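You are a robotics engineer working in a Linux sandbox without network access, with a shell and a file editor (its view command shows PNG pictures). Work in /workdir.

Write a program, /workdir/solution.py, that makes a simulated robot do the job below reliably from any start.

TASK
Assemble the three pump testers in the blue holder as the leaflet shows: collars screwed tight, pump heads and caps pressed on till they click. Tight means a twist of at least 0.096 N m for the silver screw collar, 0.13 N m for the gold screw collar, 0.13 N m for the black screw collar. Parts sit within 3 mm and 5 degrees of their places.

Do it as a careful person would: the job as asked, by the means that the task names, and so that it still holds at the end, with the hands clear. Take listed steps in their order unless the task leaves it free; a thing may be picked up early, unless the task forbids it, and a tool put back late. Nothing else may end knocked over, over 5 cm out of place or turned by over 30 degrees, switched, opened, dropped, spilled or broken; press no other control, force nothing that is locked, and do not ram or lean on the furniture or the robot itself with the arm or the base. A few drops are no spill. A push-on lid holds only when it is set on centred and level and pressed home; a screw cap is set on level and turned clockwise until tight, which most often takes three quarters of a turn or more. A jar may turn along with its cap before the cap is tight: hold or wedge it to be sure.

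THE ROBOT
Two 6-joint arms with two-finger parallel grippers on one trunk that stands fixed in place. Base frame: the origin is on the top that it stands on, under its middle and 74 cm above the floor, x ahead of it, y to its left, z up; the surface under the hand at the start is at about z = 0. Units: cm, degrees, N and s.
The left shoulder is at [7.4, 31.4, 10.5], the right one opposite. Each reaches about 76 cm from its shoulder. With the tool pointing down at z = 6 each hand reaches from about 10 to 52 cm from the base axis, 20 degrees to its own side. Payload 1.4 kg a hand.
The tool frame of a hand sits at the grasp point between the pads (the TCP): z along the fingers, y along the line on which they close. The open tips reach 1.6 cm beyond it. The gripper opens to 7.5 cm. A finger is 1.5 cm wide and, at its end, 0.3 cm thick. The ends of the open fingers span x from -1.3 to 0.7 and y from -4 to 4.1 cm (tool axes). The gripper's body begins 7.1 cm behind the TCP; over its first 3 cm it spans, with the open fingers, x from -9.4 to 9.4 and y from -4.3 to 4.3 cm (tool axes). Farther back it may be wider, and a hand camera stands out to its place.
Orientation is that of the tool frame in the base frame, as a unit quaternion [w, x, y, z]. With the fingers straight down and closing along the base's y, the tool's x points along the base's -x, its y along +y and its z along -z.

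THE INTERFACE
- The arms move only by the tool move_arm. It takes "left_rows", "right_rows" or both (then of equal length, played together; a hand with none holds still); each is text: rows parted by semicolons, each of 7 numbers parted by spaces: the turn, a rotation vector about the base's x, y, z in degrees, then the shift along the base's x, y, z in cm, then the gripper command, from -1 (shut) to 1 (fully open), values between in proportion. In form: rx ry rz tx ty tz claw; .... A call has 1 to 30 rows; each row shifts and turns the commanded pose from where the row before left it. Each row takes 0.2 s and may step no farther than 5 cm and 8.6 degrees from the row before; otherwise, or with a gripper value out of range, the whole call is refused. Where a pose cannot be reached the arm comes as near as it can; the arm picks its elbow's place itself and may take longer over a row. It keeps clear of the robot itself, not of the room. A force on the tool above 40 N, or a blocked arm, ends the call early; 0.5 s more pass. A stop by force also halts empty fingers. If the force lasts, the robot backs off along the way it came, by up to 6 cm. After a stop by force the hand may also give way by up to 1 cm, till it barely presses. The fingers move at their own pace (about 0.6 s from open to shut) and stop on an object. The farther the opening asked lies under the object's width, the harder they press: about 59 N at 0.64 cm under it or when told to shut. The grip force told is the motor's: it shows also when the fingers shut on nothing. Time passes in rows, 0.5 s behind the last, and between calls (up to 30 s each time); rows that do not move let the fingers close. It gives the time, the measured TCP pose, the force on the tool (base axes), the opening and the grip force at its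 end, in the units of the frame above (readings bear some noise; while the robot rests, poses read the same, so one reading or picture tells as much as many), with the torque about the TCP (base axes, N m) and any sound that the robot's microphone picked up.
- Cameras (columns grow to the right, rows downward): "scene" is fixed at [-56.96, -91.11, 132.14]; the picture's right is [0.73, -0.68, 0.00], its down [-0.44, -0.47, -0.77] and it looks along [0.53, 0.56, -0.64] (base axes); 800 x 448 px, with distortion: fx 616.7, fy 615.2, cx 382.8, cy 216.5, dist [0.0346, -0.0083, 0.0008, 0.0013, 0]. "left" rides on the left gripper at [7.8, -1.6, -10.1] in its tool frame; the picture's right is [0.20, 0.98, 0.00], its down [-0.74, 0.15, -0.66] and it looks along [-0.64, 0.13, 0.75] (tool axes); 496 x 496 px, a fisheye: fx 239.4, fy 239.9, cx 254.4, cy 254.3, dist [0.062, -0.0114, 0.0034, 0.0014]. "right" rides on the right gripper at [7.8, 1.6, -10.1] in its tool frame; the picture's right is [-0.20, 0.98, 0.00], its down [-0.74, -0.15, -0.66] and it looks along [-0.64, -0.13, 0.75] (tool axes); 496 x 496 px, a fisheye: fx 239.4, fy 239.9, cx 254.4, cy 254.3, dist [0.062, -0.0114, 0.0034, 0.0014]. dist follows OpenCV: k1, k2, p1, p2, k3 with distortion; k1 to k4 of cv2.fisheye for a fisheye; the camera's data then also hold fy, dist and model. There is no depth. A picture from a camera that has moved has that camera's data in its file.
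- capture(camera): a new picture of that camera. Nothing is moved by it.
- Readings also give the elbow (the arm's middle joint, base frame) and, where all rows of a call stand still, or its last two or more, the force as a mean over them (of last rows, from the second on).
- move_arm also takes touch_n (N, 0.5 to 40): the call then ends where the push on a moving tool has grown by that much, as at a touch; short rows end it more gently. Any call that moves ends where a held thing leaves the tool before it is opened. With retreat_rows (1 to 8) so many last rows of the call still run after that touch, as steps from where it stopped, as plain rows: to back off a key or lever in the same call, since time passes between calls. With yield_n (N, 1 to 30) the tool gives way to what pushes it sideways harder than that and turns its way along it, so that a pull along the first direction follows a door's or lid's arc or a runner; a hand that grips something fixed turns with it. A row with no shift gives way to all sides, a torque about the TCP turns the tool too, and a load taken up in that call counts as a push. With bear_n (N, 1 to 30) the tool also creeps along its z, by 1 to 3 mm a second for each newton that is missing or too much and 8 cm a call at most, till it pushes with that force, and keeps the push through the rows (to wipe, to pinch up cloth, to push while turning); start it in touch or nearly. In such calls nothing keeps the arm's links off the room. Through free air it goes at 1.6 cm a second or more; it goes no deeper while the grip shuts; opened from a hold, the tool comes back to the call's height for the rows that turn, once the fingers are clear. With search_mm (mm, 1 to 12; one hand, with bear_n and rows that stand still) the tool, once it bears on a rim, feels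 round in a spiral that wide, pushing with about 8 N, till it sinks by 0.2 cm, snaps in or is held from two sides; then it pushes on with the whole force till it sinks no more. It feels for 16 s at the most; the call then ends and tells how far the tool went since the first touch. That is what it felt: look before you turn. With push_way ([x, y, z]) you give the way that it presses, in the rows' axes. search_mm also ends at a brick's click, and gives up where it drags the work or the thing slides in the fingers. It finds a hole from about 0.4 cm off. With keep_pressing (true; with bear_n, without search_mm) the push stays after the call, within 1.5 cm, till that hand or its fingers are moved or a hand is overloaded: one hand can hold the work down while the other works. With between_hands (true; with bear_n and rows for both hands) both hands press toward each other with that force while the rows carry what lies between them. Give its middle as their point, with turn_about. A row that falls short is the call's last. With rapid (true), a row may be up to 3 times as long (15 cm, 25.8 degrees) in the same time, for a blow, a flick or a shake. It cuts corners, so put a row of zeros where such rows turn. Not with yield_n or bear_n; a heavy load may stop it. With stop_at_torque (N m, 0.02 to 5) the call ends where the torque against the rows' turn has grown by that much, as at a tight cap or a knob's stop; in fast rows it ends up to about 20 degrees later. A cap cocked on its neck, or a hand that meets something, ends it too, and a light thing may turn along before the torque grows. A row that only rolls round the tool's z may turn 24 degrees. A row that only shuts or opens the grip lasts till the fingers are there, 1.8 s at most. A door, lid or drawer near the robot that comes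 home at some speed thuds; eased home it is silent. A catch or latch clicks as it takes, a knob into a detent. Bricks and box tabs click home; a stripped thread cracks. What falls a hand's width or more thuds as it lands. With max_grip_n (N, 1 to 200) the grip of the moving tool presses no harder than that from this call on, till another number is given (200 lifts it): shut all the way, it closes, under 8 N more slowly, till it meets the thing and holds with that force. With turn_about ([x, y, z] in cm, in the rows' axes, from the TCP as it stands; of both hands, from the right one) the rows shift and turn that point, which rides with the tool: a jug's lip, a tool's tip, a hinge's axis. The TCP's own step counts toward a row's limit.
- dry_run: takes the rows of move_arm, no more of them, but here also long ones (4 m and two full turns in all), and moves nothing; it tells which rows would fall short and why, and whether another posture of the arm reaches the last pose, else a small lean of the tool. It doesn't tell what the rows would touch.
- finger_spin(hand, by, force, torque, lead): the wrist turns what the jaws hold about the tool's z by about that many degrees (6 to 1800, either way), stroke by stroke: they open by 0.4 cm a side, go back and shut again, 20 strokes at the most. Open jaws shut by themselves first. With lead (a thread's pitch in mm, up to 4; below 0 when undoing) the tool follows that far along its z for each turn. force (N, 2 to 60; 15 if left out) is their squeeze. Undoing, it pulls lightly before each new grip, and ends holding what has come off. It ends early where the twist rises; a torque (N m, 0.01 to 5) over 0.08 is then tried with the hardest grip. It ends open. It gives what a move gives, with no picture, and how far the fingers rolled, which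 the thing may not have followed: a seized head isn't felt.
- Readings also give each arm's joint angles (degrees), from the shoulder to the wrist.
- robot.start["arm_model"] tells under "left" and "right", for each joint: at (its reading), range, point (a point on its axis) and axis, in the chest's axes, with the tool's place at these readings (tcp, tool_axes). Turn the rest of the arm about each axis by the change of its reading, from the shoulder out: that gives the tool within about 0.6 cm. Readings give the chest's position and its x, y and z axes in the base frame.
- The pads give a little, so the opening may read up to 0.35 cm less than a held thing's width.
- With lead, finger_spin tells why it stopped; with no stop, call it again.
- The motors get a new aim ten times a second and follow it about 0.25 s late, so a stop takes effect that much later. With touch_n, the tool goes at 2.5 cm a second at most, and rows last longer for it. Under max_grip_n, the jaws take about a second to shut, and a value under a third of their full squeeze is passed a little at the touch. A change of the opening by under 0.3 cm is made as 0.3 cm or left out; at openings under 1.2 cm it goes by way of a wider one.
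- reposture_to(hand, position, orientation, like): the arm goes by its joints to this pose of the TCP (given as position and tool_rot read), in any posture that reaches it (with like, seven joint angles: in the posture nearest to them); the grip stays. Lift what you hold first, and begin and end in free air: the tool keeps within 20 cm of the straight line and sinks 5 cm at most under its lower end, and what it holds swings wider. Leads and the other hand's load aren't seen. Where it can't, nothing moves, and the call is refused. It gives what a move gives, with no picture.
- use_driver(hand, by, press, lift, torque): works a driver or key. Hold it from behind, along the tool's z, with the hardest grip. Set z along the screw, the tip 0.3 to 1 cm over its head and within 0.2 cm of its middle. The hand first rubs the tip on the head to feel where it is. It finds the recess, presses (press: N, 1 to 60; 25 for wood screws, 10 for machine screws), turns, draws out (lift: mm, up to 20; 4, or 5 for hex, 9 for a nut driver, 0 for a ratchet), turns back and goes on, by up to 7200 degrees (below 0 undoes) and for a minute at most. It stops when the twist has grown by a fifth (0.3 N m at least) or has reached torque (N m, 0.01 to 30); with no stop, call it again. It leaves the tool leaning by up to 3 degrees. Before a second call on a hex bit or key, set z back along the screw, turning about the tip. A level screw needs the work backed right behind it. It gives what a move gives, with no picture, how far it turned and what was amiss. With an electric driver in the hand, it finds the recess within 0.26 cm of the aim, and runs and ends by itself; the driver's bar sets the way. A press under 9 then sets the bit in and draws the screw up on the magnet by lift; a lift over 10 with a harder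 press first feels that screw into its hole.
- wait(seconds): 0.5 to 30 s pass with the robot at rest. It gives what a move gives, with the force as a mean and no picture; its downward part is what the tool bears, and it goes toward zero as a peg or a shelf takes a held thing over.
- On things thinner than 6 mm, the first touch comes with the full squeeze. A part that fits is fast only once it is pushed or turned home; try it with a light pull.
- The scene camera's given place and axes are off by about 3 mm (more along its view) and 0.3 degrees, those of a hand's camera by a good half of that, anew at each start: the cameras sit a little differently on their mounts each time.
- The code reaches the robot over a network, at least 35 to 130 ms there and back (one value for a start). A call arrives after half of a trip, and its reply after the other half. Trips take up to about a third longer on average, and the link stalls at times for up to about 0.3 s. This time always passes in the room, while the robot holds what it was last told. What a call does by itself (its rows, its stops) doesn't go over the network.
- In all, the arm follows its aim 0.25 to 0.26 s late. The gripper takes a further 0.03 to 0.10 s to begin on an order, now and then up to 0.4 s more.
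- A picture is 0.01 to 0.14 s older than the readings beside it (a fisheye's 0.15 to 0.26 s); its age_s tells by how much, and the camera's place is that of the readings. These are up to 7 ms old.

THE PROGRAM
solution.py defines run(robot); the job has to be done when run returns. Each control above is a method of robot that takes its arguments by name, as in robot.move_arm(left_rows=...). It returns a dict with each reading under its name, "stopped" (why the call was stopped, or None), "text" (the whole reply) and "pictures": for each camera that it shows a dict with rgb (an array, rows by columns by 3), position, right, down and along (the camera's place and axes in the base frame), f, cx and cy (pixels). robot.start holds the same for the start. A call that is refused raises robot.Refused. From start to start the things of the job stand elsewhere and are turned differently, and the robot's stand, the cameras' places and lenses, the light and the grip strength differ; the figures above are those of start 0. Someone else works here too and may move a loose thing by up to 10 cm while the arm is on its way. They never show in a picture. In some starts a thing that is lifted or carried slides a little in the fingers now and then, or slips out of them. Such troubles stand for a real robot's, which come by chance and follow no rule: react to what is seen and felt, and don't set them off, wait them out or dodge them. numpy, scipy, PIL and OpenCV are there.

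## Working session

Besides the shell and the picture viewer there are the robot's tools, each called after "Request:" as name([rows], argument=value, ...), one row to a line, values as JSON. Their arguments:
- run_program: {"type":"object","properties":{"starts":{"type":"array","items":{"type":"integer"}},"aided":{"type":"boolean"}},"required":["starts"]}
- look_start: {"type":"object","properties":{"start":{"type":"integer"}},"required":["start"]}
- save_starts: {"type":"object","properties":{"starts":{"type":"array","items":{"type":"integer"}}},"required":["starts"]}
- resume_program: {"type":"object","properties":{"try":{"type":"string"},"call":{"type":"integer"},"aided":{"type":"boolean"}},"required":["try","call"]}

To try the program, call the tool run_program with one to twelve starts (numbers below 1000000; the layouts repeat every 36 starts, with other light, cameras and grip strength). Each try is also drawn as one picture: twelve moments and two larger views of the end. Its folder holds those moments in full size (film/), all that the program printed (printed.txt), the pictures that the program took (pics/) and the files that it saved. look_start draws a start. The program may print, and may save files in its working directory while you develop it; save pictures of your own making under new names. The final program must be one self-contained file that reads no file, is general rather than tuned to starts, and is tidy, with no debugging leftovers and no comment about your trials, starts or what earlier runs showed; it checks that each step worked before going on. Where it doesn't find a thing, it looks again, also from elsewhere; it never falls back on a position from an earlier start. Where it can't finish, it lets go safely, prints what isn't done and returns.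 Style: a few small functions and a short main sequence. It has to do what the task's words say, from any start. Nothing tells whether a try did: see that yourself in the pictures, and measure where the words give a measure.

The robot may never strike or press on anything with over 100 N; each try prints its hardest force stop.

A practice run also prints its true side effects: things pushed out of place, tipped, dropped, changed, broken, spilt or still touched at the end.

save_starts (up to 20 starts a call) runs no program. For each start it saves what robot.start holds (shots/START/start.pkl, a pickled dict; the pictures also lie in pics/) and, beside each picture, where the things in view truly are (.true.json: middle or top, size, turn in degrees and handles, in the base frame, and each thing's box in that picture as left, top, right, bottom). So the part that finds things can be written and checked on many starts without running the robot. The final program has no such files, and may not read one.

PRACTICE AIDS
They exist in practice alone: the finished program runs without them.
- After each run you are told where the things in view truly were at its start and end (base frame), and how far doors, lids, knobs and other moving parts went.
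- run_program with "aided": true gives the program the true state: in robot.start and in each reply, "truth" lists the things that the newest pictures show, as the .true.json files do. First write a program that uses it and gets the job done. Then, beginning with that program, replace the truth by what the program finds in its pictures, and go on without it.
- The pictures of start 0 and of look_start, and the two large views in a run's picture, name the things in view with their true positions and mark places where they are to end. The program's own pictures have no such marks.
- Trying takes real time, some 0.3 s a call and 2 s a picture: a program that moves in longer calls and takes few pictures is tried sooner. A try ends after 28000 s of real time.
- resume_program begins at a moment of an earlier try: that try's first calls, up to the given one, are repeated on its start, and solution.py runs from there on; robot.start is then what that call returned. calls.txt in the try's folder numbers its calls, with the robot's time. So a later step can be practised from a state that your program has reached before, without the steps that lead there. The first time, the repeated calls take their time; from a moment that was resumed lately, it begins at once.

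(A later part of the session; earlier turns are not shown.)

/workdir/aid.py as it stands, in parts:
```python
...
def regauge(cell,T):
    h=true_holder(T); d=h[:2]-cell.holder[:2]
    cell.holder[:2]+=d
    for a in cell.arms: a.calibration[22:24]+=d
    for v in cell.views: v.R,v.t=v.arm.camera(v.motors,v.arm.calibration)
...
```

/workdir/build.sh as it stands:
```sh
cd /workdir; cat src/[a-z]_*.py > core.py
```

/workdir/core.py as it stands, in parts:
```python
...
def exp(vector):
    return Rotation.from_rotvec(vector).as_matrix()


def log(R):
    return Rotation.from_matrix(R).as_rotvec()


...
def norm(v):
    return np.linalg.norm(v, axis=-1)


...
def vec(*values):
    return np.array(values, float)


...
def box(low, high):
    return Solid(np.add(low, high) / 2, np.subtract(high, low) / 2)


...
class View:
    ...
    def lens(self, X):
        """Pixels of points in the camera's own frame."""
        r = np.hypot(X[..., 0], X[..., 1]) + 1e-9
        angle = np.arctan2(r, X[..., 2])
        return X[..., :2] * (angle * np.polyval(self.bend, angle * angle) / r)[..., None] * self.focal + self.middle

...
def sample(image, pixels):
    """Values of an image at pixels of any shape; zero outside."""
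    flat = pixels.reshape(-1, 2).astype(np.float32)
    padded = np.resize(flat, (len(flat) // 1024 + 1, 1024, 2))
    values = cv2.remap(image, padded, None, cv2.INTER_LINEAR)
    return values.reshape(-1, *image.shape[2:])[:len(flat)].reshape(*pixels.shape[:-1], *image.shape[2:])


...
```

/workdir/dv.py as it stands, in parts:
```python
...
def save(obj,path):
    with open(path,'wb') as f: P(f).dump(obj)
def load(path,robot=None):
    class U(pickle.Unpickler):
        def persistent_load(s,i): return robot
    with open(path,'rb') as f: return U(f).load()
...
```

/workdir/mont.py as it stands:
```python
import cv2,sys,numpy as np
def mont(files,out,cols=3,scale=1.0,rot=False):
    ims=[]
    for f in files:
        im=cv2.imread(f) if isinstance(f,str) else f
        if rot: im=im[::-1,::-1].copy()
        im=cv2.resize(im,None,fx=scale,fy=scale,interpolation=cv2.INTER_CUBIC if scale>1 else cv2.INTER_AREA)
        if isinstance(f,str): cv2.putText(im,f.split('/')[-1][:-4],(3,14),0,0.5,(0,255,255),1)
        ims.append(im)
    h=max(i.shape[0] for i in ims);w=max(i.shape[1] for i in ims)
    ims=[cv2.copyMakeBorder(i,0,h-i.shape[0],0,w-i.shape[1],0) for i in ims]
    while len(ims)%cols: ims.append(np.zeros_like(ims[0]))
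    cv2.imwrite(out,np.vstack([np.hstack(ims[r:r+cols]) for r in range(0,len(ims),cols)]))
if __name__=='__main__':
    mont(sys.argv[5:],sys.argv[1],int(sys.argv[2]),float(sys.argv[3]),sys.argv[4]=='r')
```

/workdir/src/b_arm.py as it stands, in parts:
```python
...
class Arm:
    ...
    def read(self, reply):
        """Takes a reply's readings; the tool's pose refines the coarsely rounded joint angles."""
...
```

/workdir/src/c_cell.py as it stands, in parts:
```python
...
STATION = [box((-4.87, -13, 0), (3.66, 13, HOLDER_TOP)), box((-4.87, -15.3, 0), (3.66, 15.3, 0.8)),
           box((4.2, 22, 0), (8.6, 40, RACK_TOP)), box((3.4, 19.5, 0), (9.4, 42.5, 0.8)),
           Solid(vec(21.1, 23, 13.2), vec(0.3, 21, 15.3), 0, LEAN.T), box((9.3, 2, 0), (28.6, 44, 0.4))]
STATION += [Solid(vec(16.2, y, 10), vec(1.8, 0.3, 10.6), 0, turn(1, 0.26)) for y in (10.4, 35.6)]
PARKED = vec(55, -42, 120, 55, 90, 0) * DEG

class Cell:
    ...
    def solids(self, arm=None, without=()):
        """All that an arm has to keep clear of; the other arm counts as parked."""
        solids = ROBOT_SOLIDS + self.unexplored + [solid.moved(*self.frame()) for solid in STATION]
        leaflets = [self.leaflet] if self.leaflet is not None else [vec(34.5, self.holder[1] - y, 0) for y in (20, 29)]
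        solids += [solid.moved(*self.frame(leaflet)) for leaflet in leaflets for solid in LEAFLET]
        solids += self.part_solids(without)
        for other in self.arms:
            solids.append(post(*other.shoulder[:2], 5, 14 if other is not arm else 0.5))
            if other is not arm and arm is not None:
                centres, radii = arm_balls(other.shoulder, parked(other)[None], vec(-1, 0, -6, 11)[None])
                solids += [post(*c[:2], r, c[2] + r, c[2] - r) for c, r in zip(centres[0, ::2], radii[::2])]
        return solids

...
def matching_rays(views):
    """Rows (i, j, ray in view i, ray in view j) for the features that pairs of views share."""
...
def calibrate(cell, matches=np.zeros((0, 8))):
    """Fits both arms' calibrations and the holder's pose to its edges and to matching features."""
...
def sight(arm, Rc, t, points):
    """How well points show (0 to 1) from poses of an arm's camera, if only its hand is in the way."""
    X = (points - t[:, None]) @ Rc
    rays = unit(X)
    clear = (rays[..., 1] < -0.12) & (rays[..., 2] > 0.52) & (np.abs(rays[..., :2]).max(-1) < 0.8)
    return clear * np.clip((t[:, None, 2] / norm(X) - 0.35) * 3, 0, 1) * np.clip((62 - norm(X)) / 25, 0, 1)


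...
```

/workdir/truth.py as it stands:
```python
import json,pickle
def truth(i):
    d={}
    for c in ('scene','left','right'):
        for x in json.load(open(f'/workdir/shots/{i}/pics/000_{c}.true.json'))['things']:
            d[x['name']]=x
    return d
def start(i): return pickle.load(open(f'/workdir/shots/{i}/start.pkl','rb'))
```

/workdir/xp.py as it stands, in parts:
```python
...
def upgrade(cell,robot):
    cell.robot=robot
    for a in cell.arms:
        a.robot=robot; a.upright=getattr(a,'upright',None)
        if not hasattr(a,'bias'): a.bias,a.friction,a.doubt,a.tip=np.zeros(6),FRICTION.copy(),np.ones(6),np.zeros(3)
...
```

View /workdir/v/m.png

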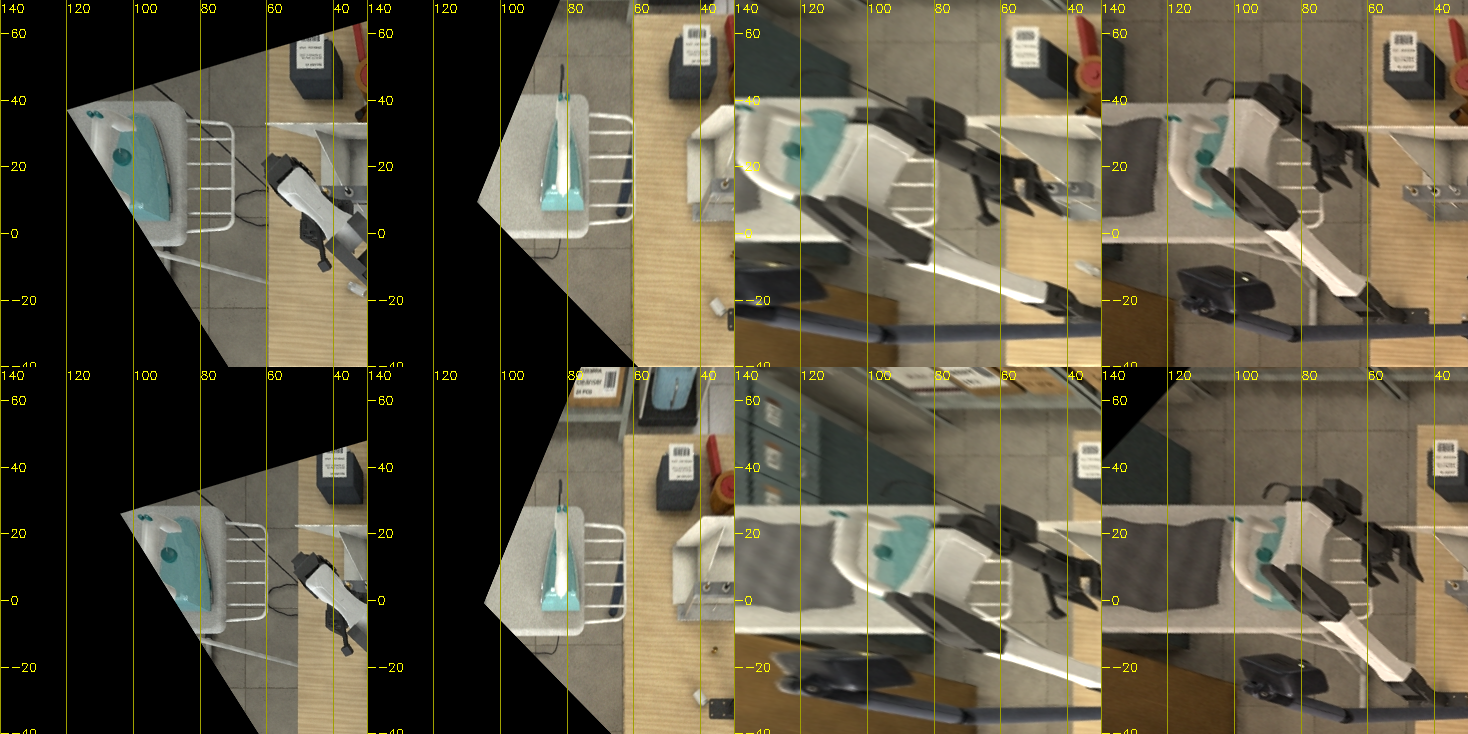

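```bash
cd /workdir && python3 - <<'EOF'
s=open('src/c_cell.py').read()
s=s.replace("PARKED = vec","IRONING_BOARD = [box((-10, 60.5, 0), (28, 120, 14.5)), box((-4, 76, 0), (30, 88, 29))]\nPARKED = vec")
s=s.replace("for solid in STATION]\n        leaflets","for solid in STATION + IRONING_BOARD]\n        leaflets")
open('src/c_cell.py','w').write(s)
EOF
sh build.sh; mkdir -p cells; cat > w5.py <<'EOF'
from xp import *
import glob,os
for f in sorted(glob.glob('runs/016_start*/ck_survey.pkl')):
    n=int(f.split('start')[1].split('/')[0]); d=dv.load(f); cell=d['cell']; T=dict(truth(n)); T.update(d['truth'])
    aid.regauge(cell,T); dv.save((cell,T),f'cells/{n}.pkl'); print(n,[k for k in aid.NAMES.values() if k not in T],'tester leaflet' in T)
for n,run in ((8,'006'),(19,'006'),(33,'006'),(0,'005'),(6,'005')):
    cell=dv.load(f'cell{n}.pkl'); upgrade(cell,None); T=dict(truth(n)); calibrate(cell,matching_rays(cell.views)); aid.regauge(cell,T); dv.save((cell,T),f'cells/{n}.pkl')
    print(n,[k for k in aid.NAMES.values() if k not in T],'tester leaflet' in T,len(cell.views))
EOF
python3 w5.py; cat > w6.py <<'EOF'
from xp import *
from mont import mont
import time
def oddness(cell,view,xs,ys):
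    P=np.stack(np.broadcast_arrays(xs[:,None],ys,0.9),-1)
    X=(P-view.t)@view.R
    shade=np.log(sample(cv2.GaussianBlur(view.rgb,(0,0),0.8),view.lens(X))+6)@np.array([[1,1,1],[9,0,-9],[-7,14,-7]],np.float32).T/3
    q=sight(view.arm,view.R[None],view.t[None],P.reshape(-1,3))[0].reshape(P.shape[:2])
    cand=(q>0)&(shade[...,1]>0.9)
    if cand.sum()<100: return q*0,q*0
    wood=np.median(shade[cand],0)
    like=np.float32(norm((shade-wood)/vec(0.55,0.6,0.3))<1)
    local=cv2.blur(shade*like[...,None],(31,31))/(cv2.blur(like,(31,31))[...,None]+1e-6)
    return np.minimum(norm(shade-local),0.6),q
ims=[]
for n in map(int,sys.argv[1:]):
    cell,T=dv.load(f'cells/{n}.pkl'); t0=time.time()
    xs,ys=np.arange(0,54,0.25),cell.holder[1]+np.arange(-59,59,0.25)
    A,Q=zip(*[oddness(cell,v,xs,ys) for v in cell.views]); A=np.array([cv2.blur(np.float32(a),(3,3)) for a in A]); Q=np.array(Q)
    m=np.exp((Q*np.log(A+0.02)).sum(0)/(Q.sum(0)+1e-9))*(Q.sum(0)>0); print(time.time()-t0)
    im=cv2.applyColorMap(np.uint8(np.clip(m*420,0,255))[::-1,::-1],cv2.COLORMAP_INFERNO); im=cv2.resize(im,None,fx=1.6,fy=1.6)
    for k,nm in aid.NAMES.items():
        if nm in T and k[0]!='pump':
            c=T[nm]['centre']; cv2.circle(im,(int((ys[-1]-c[1])*6.4),int((xs[-1]-c[0])*6.4)),16,(0,255,0) if k[0]=='head' else (255,255,0),1)
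    ims.append(im)
mont(ims,'v/m.png',2)
EOF
python3 w6.py 1 2 4 7 13 31
```

```text
1 [] True
13 [] True
15 [] True
2 [] True
20 [] True
25 [] True
3 [] True
31 [] True
32 [] True
4 [] True
7 [] True
8 [] True 33
19 [] True 30
33 [] True 30
0 [] True 30
6 [] True 30
0.7275536060333252
0.6833751201629639
0.6188068389892578
0.6289052963256836
0.6557235717773438
0.635793924331665
```

View /workdir/v/m.png

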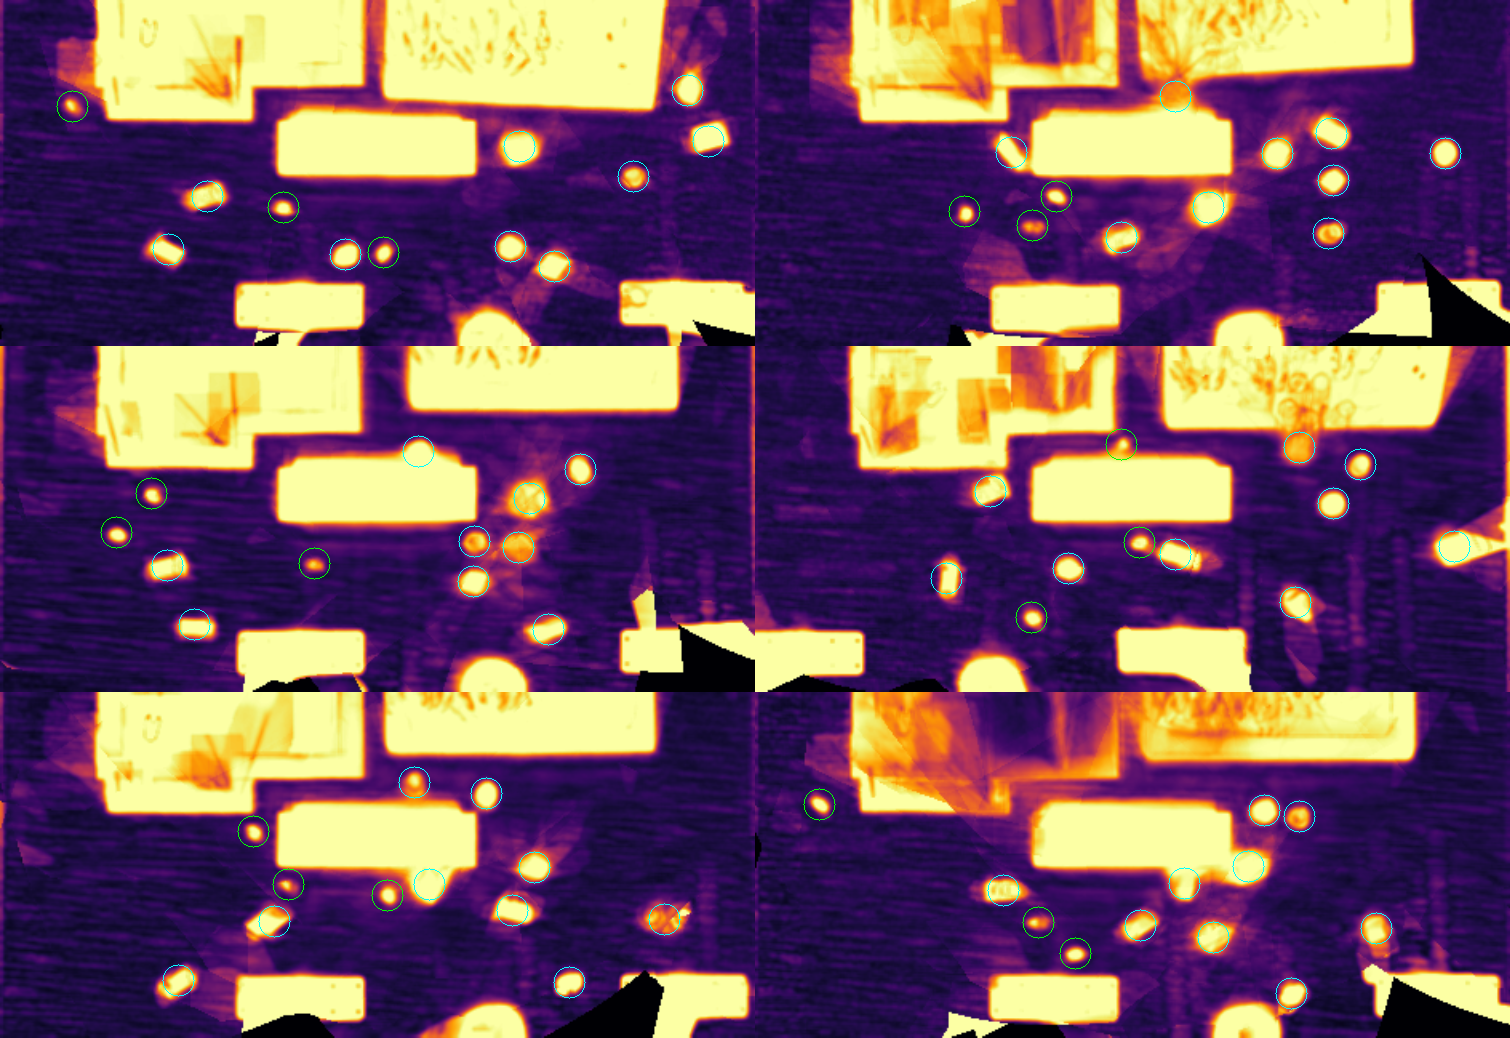

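```bash
cd /workdir; cat build.sh; wc -l src/*; cat src/a_base.py src/b_arm.py
```

```text
cd /workdir; cat src/[a-z]_*.py > core.py
  298 src/a_base.py
  234 src/b_arm.py
  332 src/c_cell.py
   65 src/d_parts.py
   85 src/f_plan.py
 1014 total
"""Assemble the three pump testers in the blue holder, step by step as the leaflet shows.

Both arms first calibrate themselves by looking at the holder. The loose parts are found with
the hand cameras, looked at again just before each grasp, and checked after each step.
Units: cm, radians, N. Joint angles follow the right arm's sign convention for both arms.
"""
from dataclasses import dataclass, field
from itertools import combinations, product

import cv2
import numpy as np
from scipy.ndimage import maximum_filter
from scipy.sparse.csgraph import dijkstra
from scipy.spatial.transform import Rotation

DEG = np.pi / 180
UP = np.array([0.0, 0.0, 1.0])
RANDOM = np.random.default_rng(0)


class Trouble(Exception):
    """A step did not work out."""


# ---------------------------------------------------------------- geometry

def turn(axis, angle):
    """Rotation matrices about the coordinate axis 0, 1 or 2."""
    angle = np.asarray(angle, float)
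    i, j = (axis + 1) % 3, (axis + 2) % 3
    R = np.zeros(angle.shape + (3, 3))
    R[..., axis, axis] = 1
    R[..., i, i] = R[..., j, j] = np.cos(angle)
    R[..., j, i], R[..., i, j] = np.sin(angle), -np.sin(angle)
    return R


def exp(vector):
    return Rotation.from_rotvec(vector).as_matrix()


def log(R):
    return Rotation.from_matrix(R).as_rotvec()


def wrap(angle):
    return (angle + np.pi) % (2 * np.pi) - np.pi


def norm(v):
    return np.linalg.norm(v, axis=-1)


def unit(v):
    return v / np.maximum(norm(v), 1e-12)[..., None]


def vec(*values):
    return np.array(values, float)


def grid(*axes):
    return np.array(list(product(*axes)), float)


def solve(residual, x, sigma, centre=None, robust=None, rounds=4):
    """Gauss-Newton with a Gaussian prior and Cauchy weights; gives x and its information."""
    centre = x if centre is None else centre
    for _ in range(rounds):
        r = residual(x)
        J = np.array([(residual(x + step) - r) * 1e3 for step in np.diag(sigma) * 1e-3]).T
        weight = 1 / (1 + (r / robust) ** 2) if robust else np.ones(len(r))
        H = (J.T * weight) @ J + np.eye(len(x))
        x = x - sigma * np.linalg.solve(H, J.T @ (weight * r) + (x - centre) / sigma)
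    return x, H / np.outer(sigma, sigma)


# ---------------------------------------------------------------- kinematics

SIDE = {"left": 1, "right": -1}
DOWN = np.diag([-1.0, 1.0, -1.0])
LOWEST = vec(-140, -80, 12, -85, 22, -118) * DEG
HIGHEST = vec(140, 110, 168, 88, 158, 118) * DEG
UPPER_ARM, FOREARM, WRIST, TOOL = 26.4, vec(24.5, 0, 6), 7.4, vec(4.4, 0, 16.626)


def links(shoulder, q):
    """Origins and axes of the six links; the last are those of the tool."""
    q1, q2, q3, q4, q5, q6 = np.moveaxis(q, -1, 0)
    R1 = turn(2, q1)
    R2, R3, R4 = (R1 @ turn(1, a) for a in (q2, q2 + q3 - np.pi / 2, q2 + q3 + q4 - np.pi))
    R5 = R4 @ turn(0, np.pi / 2 - q5)
    R6 = R5 @ DOWN @ turn(2, q6)
    steps = [np.broadcast_to(shoulder, R1.shape[:-1]), R1 @ vec(2, 0, 0),
             R2 @ UP * UPPER_ARM, R3 @ FOREARM, -R4 @ UP * WRIST, R6 @ TOOL]
    return np.cumsum(steps, axis=0), [R1, R2, R3, R4, R5, R6]


def forward(shoulder, q):
    P, R = links(shoulder, q)
    return P[5], R[5]


def inverse(shoulder, p, R):
    """Joint angles for tool poses; NaN where the arm is too short."""
    w = p - R @ TOOL - shoulder
    q1 = np.arctan2(w[..., 1], w[..., 0])
    local = turn(2, -q1) @ R
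    pitch = np.arctan2(-local[..., 0, 2], -local[..., 2, 2])
    q5 = np.arccos(np.clip(local[..., 1, 2], -1, 1))
    rest = DOWN @ turn(0, q5 - np.pi / 2) @ turn(1, -pitch) @ local
    out = np.hypot(w[..., 0], w[..., 1]) - 2 + WRIST * np.sin(pitch)
    up = w[..., 2] + WRIST * np.cos(pitch)
    a, b = UPPER_ARM, norm(FOREARM)
    with np.errstate(invalid="ignore"):
        bend = np.arccos((out ** 2 + up ** 2 - a * a - b * b) / (2 * a * b))
    q2 = np.arctan2(out, up) - np.arctan2(b * np.sin(bend), a + b * np.cos(bend))
    q3 = bend + np.arctan2(FOREARM[2], FOREARM[0])
    q6 = np.arctan2(rest[..., 1, 0], rest[..., 0, 0])
    return np.stack([q1, q2, q3, pitch + np.pi - q2 - q3, q5, q6], -1)


def jacobian(q, point=np.zeros(3)):
    """How a point of the tool shifts, and how the tool turns, with each joint."""
    P, R = links(np.zeros(3), q)
    axes = np.array([UP, R[1][:, 1], R[1][:, 1], R[1][:, 1], -R[3][:, 0], R[5][:, 2]])
    return np.vstack([np.cross(axes, P[5] + R[5] @ point - P[[0, 1, 2, 3, 4, 4]]).T, axes.T])


def gravity(q):
    """Rough torques of the arm's weight on its four middle joints (N m)."""
    P, R = links(np.zeros(3), q)
    masses = [(1.5, (P[1] + P[2]) / 2), (1.0, (P[2] + P[3]) / 2), (0.8, P[4] + R[3] @ vec(3, 0, 1)),
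              (0.55, P[4] + R[5] @ vec(0.5, 0, 7))]
    axes = [R[0][..., 1]] * 3 + [-R[3][..., 0]]
    moments = [sum(0.098 * m * (at - P[j + 1]) for m, at in masses[j:]) for j in range(4)]
    return np.stack([(np.cross(UP, moment) * axis).sum(-1) for moment, axis in zip(moments, axes)], -1)


def attitude(yaw, tilt):
    """Tool axes with the fingers closing level, tilted from straight down toward `yaw`."""
    return turn(2, yaw) @ turn(1, -np.asarray(tilt)) @ DOWN


def yaw_tilt(R):
    yaw = np.arctan2(-R[0, 1], R[1, 1])
    return yaw, np.arctan2(R[:2, 2] @ vec(np.cos(yaw), np.sin(yaw)), -R[2, 2])


# ---------------------------------------------------------------- collision model

FINGER = np.array([(x, y, z, r) for z, y, r, xs in (
    (1.35, 0.15, 0.27, (-0.35, 0.4)), (0.5, 0.25, 0.45, (-0.9, 0.3)), (-0.6, 0.3, 0.5, (-1.7, -0.7, 0.3)),
    (-2, 0.6, 0.8, (-2.5, -1.3, 0)), (-3.7, 0.9, 1.15, (-3.6, -1.9, -0.2)),
    (-5.7, 1.2, 1.6, (-5.4, -3, -0.5)), (-6.9, 1.2, 1.4, (-8,))) for x in xs])
PALM = np.array([(x, y, -8.4, 2.2) for x in (-7.4, -4.4, -1.2) for y in (-2.6, 0, 2.6)]
                + [(-4.4, 0, z, 3.2) for z in (-12, -15.5)])
BOOM = np.array([(1.5, -0.7, -12.6, 1.2), (5, -1.2, -12.5, 1.2), (8.4, -1.6, -10.8, 1.7), (10.3, -1.6, -12.3, 2.1)])
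LIMBS = {1: [(0, 0, z, 4.6) for z in (9, 15, 21, 26.4)], 2: [(x, 0, 6, 4.2) for x in (4, 10, 16, 21)],
         3: [(0, 0, 0, 4.5), (3.5, 0, -2.5, 3.5), (4.5, 0, -7.4, 3.5), (7.3, 0, -7.4, 3.6)]}


def hand_balls(side, opening):
    finger = FINGER + vec(0, opening / 2, 0, 0)
    return np.vstack([BOOM * vec(1, side, 1, 1), finger, finger * vec(1, -1, 1, 1), PALM])


def arm_balls(shoulder, q, hand):
    """Centres (n, balls, 3) and radii of the balls that cover the limbs and then the hand."""
    P, R = links(shoulder, q)
    sets = [(k, np.array(balls)) for k, balls in LIMBS.items()] + [(5, hand)]
    centres = [P[k][:, None] + balls[:, :3] @ R[k].transpose(0, 2, 1) for k, balls in sets]
    return np.concatenate(centres, 1), np.concatenate([balls[:, 3] for _, balls in sets])


@dataclass
class Solid:
    """A box whose upright edges are rounded by `radius`; with no width it is a cylinder."""
    centre: np.ndarray
    half: np.ndarray
    radius: float = 0.0
    R: np.ndarray = field(default_factory=lambda: np.eye(3))

    def distance(self, points):
        d = np.abs((points - self.centre) @ self.R) - self.half
        flat = np.hypot(np.maximum(d[..., 0], 0), np.maximum(d[..., 1], 0)) - self.radius
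        return np.hypot(np.maximum(flat, 0), np.maximum(d[..., 2], 0))

    def moved(self, p, R):
        return Solid(p + R @ self.centre, self.half, self.radius, R @ self.R)


def box(low, high):
    return Solid(np.add(low, high) / 2, np.subtract(high, low) / 2)


def post(x, y, radius, top, foot=0.0):
    return Solid(vec(x, y, (foot + top) / 2), vec(0, 0, (top - foot) / 2), radius)


def clearance(shoulder, q, hand, solids):
    """How far the arm stays from the solids, the table and itself, at each posture."""
    centres, radii = arm_balls(shoulder, q, hand)
    limbs = sum(map(len, LIMBS.values()))
    free = ((centres[..., 2] - radii) * np.where(radii < 0.5, 5, 1.4)).min(1)
    column = post(*shoulder[:2], 5, 14)
    free = np.minimum(free, (column.distance(centres[:, limbs:]) - radii[limbs:]).min(1))
    between = norm(centres[:, limbs + 2:, None][:, ::2] - centres[:, None, :8])
    free = np.minimum(free, 1 + 2 * (between - radii[limbs + 2::2, None] - radii[:8]).min((1, 2)))
    low, high = centres.min((0, 1)) - 8, centres.max((0, 1)) + 8
    for solid in solids:
        if norm(solid.centre - np.clip(solid.centre, low, high)) < norm(solid.half) + solid.radius:
            free = np.minimum(free, (solid.distance(centres) - radii).min(1))
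    return free


ROBOT_SOLIDS = [post(0, 0, 5.3, 11), Solid(vec(-7.5, 0, 33), vec(0, 0, 25), 4, turn(1, -0.32)),
                box((2.4, 20, 0), (9.6, 40, 0.5)), box((2.4, -40, 0), (9.6, -20, 0.5))]


# ---------------------------------------------------------------- cameras

class View:
    """A hand camera's picture with its fisheye lens and the pose (R, t) from which it was taken."""

    def __init__(self, picture):
        self.rgb = np.asarray(picture["rgb"], np.float32)
        self.R = np.array([picture[key] for key in ("right", "down", "along")]).T
        self.t = np.array(picture["position"], float)
        self.focal, self.middle = vec(picture["f"], picture["fy"]), vec(picture["cx"], picture["cy"])
        self.bend = [*picture["dist"][3::-1], 1]

    def lens(self, X):
        """Pixels of points in the camera's own frame."""
        r = np.hypot(X[..., 0], X[..., 1]) + 1e-9
        angle = np.arctan2(r, X[..., 2])
        return X[..., :2] * (angle * np.polyval(self.bend, angle * angle) / r)[..., None] * self.focal + self.middle

    def project(self, points):
        return self.lens((points - self.t) @ self.R)

    def rays(self, pixels):
        """Directions of pixels in the camera's own frame."""
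        flat = (pixels - self.middle) / self.focal
        angle = bent = norm(flat)
        for _ in range(10):
            angle = bent / np.polyval(self.bend, angle * angle)
        return np.concatenate([unit(flat) * np.sin(angle)[..., None], np.cos(angle)[..., None]], -1)


def sample(image, pixels):
    """Values of an image at pixels of any shape; zero outside."""
    flat = pixels.reshape(-1, 2).astype(np.float32)
    padded = np.resize(flat, (len(flat) // 1024 + 1, 1024, 2))
    values = cv2.remap(image, padded, None, cv2.INTER_LINEAR)
    return values.reshape(-1, *image.shape[2:])[:len(flat)].reshape(*pixels.shape[:-1], *image.shape[2:])


def blueness(rgb):
    return (rgb[..., 2] - rgb[..., 0]) / (rgb[..., 2] + rgb[..., 0] + 12)


def outline(corners, counts, inward=1):
    """Edge marks round a flat polygon: rows of (point, direction along, direction to the inside)."""
    corners = np.array(corners, float)
    normal = unit(np.cross(corners[1] - corners[0], corners[2] - corners[1]))
    marks = []
    for a, b, n in zip(corners, np.roll(corners, -1, 0), counts):
        along = unit(b - a)
        marks += [(a + (b - a) * (i + 1) / (n + 1), along, inward * np.cross(normal, along)) for i in range(n)]
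    return np.array(marks)


def rectangle(x0, x1, y0, y1, z):
    return [(x0, y0, z), (x1, y0, z), (x1, y1, z), (x0, y1, z)]


def edge_normals(view, marks):
    """Pixels of edge marks (in the camera's frame) and the image normals that point inside."""
    at = view.lens(marks[:, 0])
    along, inside = (view.lens(marks[:, 0] + 0.01 * marks[:, i]) - at for i in (1, 2))
    normal = unit(along[:, ::-1] * vec(-1, 1))
    return at, normal * np.where((normal * inside).sum(1) < 0, -1, 1)[:, None]


def profiles(image, at, normal, reach):
    """Image values along the normals, in quarter pixels from -reach - 2 to reach + 2."""
    steps = np.arange(-reach - 2, reach + 2.01, 0.25)
    line = at[:, None] + steps[:, None] * normal[:, None]
    return np.mean([sample(image, line + k * (normal[:, ::-1] * vec(-1, 1))[:, None]) for k in (-0.8, 0, 0.8)], 0)


def steepest(strength, reach):
    """Place (pixels along the normal) and height of the peak of each row of edge strengths."""
    k = np.clip(strength.argmax(1), 1, strength.shape[1] - 2)
    a, b, c = (strength[np.arange(len(k)), k + i] for i in (-1, 0, 1))
    offset = (k + np.clip(0.5 * (a - c) / (a - 2 * b + c - 1e-6), -1, 1)) / 4 - reach
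    return offset, np.where(np.abs(offset) < reach - 0.3, b, 0)


# ---------------------------------------------------------------- one arm

# A calibration holds the joints' zero and scale errors, their sag per N m, the turn and the
# shift of the camera on its mount, and the shift of the shoulder.
CALIBRATION_MEAN = np.r_[np.zeros(12), vec(0.05, 0.2, 0.2, 0.6) * DEG, np.zeros(9)]
CALIBRATION_SIGMA = np.r_[[2.5 * DEG] * 6, 0.002, 0.008, [0.004] * 3, 0.002, vec(0.05, 0.15, 0.3, 0.4) * DEG,
                          [0.2 * DEG] * 3, [0.16] * 3, 0.8, 0.4, 0.5]
FULL_OPENING = 7.5
STIFFNESS = vec(80, 80, 80, 10, 10, 10)  # N m per radian
LEVERS = vec(36, 34, 30, 20, 20, 13)  # about how many cm the hand moves per radian
FRICTION = vec(0.35, 0.45, 0.58, 0.6, 0.35, 0.42) * DEG  # how far friction keeps a joint from its aim


class Arm:
    """Moves one arm through true tool poses, which its calibration links to the motors' angles."""

    def __init__(self, robot, name):
        self.robot, self.name, self.side = robot, name, SIDE[name]
        self.nominal, self.calibration = vec(6, 30 * self.side, 10.5), CALIBRATION_MEAN.copy()
        self.opening, self.load = FULL_OPENING, np.zeros((0, 4))
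        self.bias, self.friction, self.doubt = np.zeros(6), FRICTION.copy(), np.ones(6)
        self.tip, self.upright = np.zeros(3), None
        self.read(robot.start)
        self.aim = self.motors.copy()
        p, R = forward(self.nominal, self.motors)
        lens = View(robot.start["pictures"][name])
        self.mount = R.T @ (lens.t - p), R.T @ lens.R

    def read(self, reply):
        """Takes a reply's readings; the tool's pose refines the coarsely rounded joint angles."""
        self.reply, self.width = reply, reply[self.name + "_width"]
        self.force = np.array(reply[self.name + "_contact_force"])
        self.moment = np.array(reply[self.name + "_moment"])
        q = np.delete(reply[self.name + "_joint angles"], 2) * DEG
        if self.side > 0:
            q = q * vec(-1, 1, 1, 1, -1, -1) + vec(0, 0, 0, 0, np.pi, 0)
        J = jacobian(q)[:3]
        miss = reply[self.name + "_position"] - forward(self.nominal, q)[0]
        self.motors = q + J.T @ np.linalg.solve(J @ J.T + 400 * np.eye(3), miss)

    @property
    def shoulder(self):
        return self.nominal + self.calibration[22:]

    @staticmethod
    def error(q, calibration):
        sag = gravity(q) * calibration[12:16]
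        return calibration[:6] + (q - (LOWEST + HIGHEST) / 2) * calibration[6:12] + sag @ np.eye(6)[1:5]

    def joints(self):
        return self.motors + self.error(self.motors, self.calibration)

    def pose(self):
        return forward(self.shoulder, self.joints())

    def to_motors(self, q):
        return q - self.error(q - self.error(q, self.calibration), self.calibration)

    def camera_mount(self, calibration=None):
        calibration = self.calibration if calibration is None else calibration
        return self.mount[0] + calibration[19:22], self.mount[1] @ exp(calibration[16:19])

    def camera(self, motors, calibration):
        p, R = forward(self.nominal + calibration[22:], motors + self.error(motors, calibration))
        t, M = self.camera_mount(calibration)
        return R @ M, p + R @ t

    def look(self):
        self.read(self.robot.wait(seconds=0.5))
        view = View(self.robot.capture(camera=self.name)["pictures"][self.name])
        view.arm, view.motors, view.width, view.edges = self, self.motors, self.width, []
        view.R, view.t = self.camera(self.motors, self.calibration)
        return view

    def hand(self, opening=None, load=None):
        opening = max(self.opening, self.width) if opening is None else opening
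        return np.vstack([hand_balls(self.side, opening), self.load if load is None else load])

    def room(self, p, R, hand, solids):
        """Clearance at tool poses; negative where they are out of reach."""
        q = inverse(self.shoulder, p, R)
        slack = self.slack(q)
        free = np.full(len(q), -1.0)
        if (slack > 0).any():
            free[slack > 0] = clearance(self.shoulder, q[slack > 0], hand, solids)
        return free

    def slack(self, q):
        """How far postures stay from the joints' ends and from the stretched elbow (radians)."""
        motors = self.to_motors(q)
        slack = np.minimum(motors - LOWEST, HIGHEST - motors).min(-1)
        return np.nan_to_num(np.minimum(slack, motors[..., 2] - 32 * DEG), nan=-1) - 1.5 * DEG

    def send(self, aims, **options):
        """Plays motor aims as rows; tells whether the arm was stopped."""
        p, R = forward(self.nominal, np.vstack([self.aim, aims]))
        steps = np.c_[log(R[1:] @ R[:-1].transpose(0, 2, 1)) / DEG, np.diff(p, axis=0)]
        claw = np.clip(2 * self.opening / FULL_OPENING - 1, -1, 1)
        rows = [" ".join(f"{v:.4f}" for v in (*step, claw)) for step in steps]
        for i in range(0, len(rows), 30):
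            self.read(self.robot.move_arm(**{self.name + "_rows": ";".join(rows[i:i + 30])}, **options))
            if self.reply["stopped"] or "out of reach" in self.reply["text"]:
                self.aim = self.motors.copy()
                return True
        self.aim = np.array(aims[-1])
        return False

    def play(self, aims, pace=3.5, rest=1, **options):
        """Runs through motor aims in rows no longer than `pace` cm, then rests."""
        path = np.vstack([self.aim, aims])
        p, R = forward(self.shoulder, path)
        turns = norm(log(R[1:] @ R[:-1].transpose(0, 2, 1))) / DEG
        effort = np.maximum(norm(np.diff(p, axis=0)) / pace, turns / min(7.5, 3 * pace))
        along = np.r_[0, np.cumsum(effort + 1e-9)]
        marks = np.linspace(0, along[-1], int(np.ceil(along[-1])) + 1)[1:]
        rows = np.array([np.interp(marks, along, joint) for joint in path.T]).T
        return self.send(np.vstack([rows] + [path[-1]] * rest), **options)

    def swing(self, q):
        """Goes to motor angles by a straight line in the joints."""
        return self.play(np.linspace(self.aim, q, 40)[1:])

    def leading(self, goal):
        """Motor aims that lie beyond the goals by as much as friction holds each joint back."""
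        move = goal - self.motors
        way = np.sign(move) * (np.abs(move) > 0.025 * DEG)
        return goal + self.bias + way * self.friction, way

    def bearing(self, q, force, twist=0.0):
        """How far the aims have to lie off for the tip to press down and to twist clockwise."""
        return jacobian(q, self.tip).T @ vec(0, 0, -force / 100, 0, 0, -twist) / STIFFNESS

    def line(self, p, R, pace=1.5, force=0.0, **options):
        """Moves the tool straight to a true pose, pressing down with a force."""
        p0, R0 = self.pose()
        s = np.linspace(0, 1, 13)[:, None]
        q = self.to_motors(inverse(self.shoulder, p0 + s * (p - p0), exp(s * log(R @ R0.T)) @ R0))
        if np.isnan(q).any():
            raise Trouble("a straight move leaves the arm's reach")
        aims = q + self.leading(q[-1])[0] - q[-1] + [self.bearing(posture, force) for posture in q]
        self.doubt[:] = np.minimum(self.doubt + norm(p - p0) / 8, 1)
        return self.play(np.clip(aims, LOWEST, HIGHEST), pace, **options)

    def shift(self, offset, pace=1.5, **options):
        p, R = self.pose()
        return self.line(p + offset, R, pace, **options)

    def miss(self, p, R):
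        """The shift of the tip and the turn that are lacking to a pose of the tool."""
        p0, R0 = self.pose()
        return np.r_[p + R @ self.tip - p0 - R0 @ self.tip, log(R @ R0.T)]

    def step(self, p, R, free=True):
        """A short, exact move of the tip; in free air it learns the joints' friction."""
        J, miss, before = jacobian(self.joints(), self.tip), self.miss(p, R), self.motors
        move = np.linalg.solve(J, miss)
        move[3:] *= np.abs(move[3:]) > 0.25 * DEG
        move[:3] = np.linalg.solve(J[:3, :3], miss[:3] - J[:3, 3:] @ move[3:])
        aim, way = self.leading(before + move)
        self.play([np.clip(aim, LOWEST, HIGHEST)], pace=0.7, rest=0)
        if free:
            surprise = (self.aim - self.motors - self.bias - way * self.friction) * (way != 0)
            share = 0.35 + 0.65 * self.doubt
            self.bias += share * surprise
            self.friction = np.clip(self.friction + (1 - share) * way * surprise, 0.3 * FRICTION, 2.5 * FRICTION)
            self.doubt *= (self.motors - before) * way < 0.04 * DEG
        return self.miss(p, R)[:3]

    def settle(self, p, R, within=0.05, tries=5):
        """In free air, brings the tip onto its place against the joints' friction."""
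        for _ in range(tries):
            miss = self.miss(p, R)
            if norm(miss[:3]) < within and norm(miss[3:]) < 0.6 * DEG:
                break
            self.step(p, R)

    def grip(self, opening, force=None):
        """Sets the opening; shutting is done with a limit on the force."""
        self.opening = opening
        self.send([self.aim] * (4 if force else 2), **({"max_grip_n": force} if force else {}))

    def waypoints(self, ends):
        """Postures above two postures and, at random, above the way between them."""
        share = np.r_[[0, 1] * 3, RANDOM.uniform(0, 1, 400)][:, None]
        p, R = forward(self.shoulder, ends[0] + share * (ends[1] - ends[0]))
        p[:6, 2] += (3, 3, 6, 6, 10, 10)
        p[6:] += np.c_[RANDOM.normal(0, 7, (400, 2)), RANDOM.uniform(0, 1, 400) * np.maximum(32 - p[6:, 2], 3)]
        R[6:] = turn(2, RANDOM.normal(0, 0.4, 400)) @ R[6:]
        q = inverse(self.shoulder, p, R)
        q = q[np.isfinite(q).all(1)]
        return np.clip(q, LOWEST + 8 * DEG, HIGHEST - 8 * DEG)

    def route(self, goal, solids, margin):
        """True postures along a free way to a posture, from a lazily checked road map; or None."""
        ends, hand = np.array([self.joints(), goal]), self.hand()
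        at_ends = clearance(self.shoulder, ends, hand, solids)

        def free(q):
            need = np.min([at_ends[e] - 0.3 + 0.25 * norm((q - ends[e]) * LEVERS) for e in (0, 1)], 0)
            level = True if self.upright is None else forward(self.shoulder, q)[1][:, 2] @ self.upright > 0.9
            return level & (clearance(self.shoulder, q, hand, solids) >= np.clip(need, 0, margin))

        nodes = self.waypoints(ends)
        nodes = np.vstack([ends, nodes[free(nodes)][:80]])
        length, legs = norm((nodes[:, None] - nodes) * LEVERS), {}
        for _ in range(300):
            before = dijkstra(length + 4 * (length > 0), indices=1, return_predecessors=True)[1]
            if before[0] < 0:
                return None
            way = [0]
            while way[-1] != 1:
                way.append(before[way[-1]])
            for i, j in zip(way, way[1:]):
                if (i, j) not in legs:
                    steps = np.linspace(nodes[i], nodes[j], int(length[i, j] / 1.2) + 3)[1:]
                    if not free(steps[:-1]).all():
                        length[i, j] = length[j, i] = 0
                        break
                    legs[i, j] = steps
            else:
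                return np.vstack([legs[leg] for leg in zip(way, way[1:])])
        return None

    def travel(self, p, R, solids):
        for margin in (2.2, 1.3, 0.7):
            path = self.route(inverse(self.shoulder, p, R), solids, margin)
            if path is not None:
                self.doubt[:] = 1
                if self.play(np.clip(self.to_motors(path) + self.bias, LOWEST, HIGHEST), 3.5 if margin > 2 else 2):
                    raise Trouble(f"the {self.name} arm was stopped on its way: {self.reply['stopped']}")
                return
        raise Trouble(f"no free way for the {self.name} arm")
```

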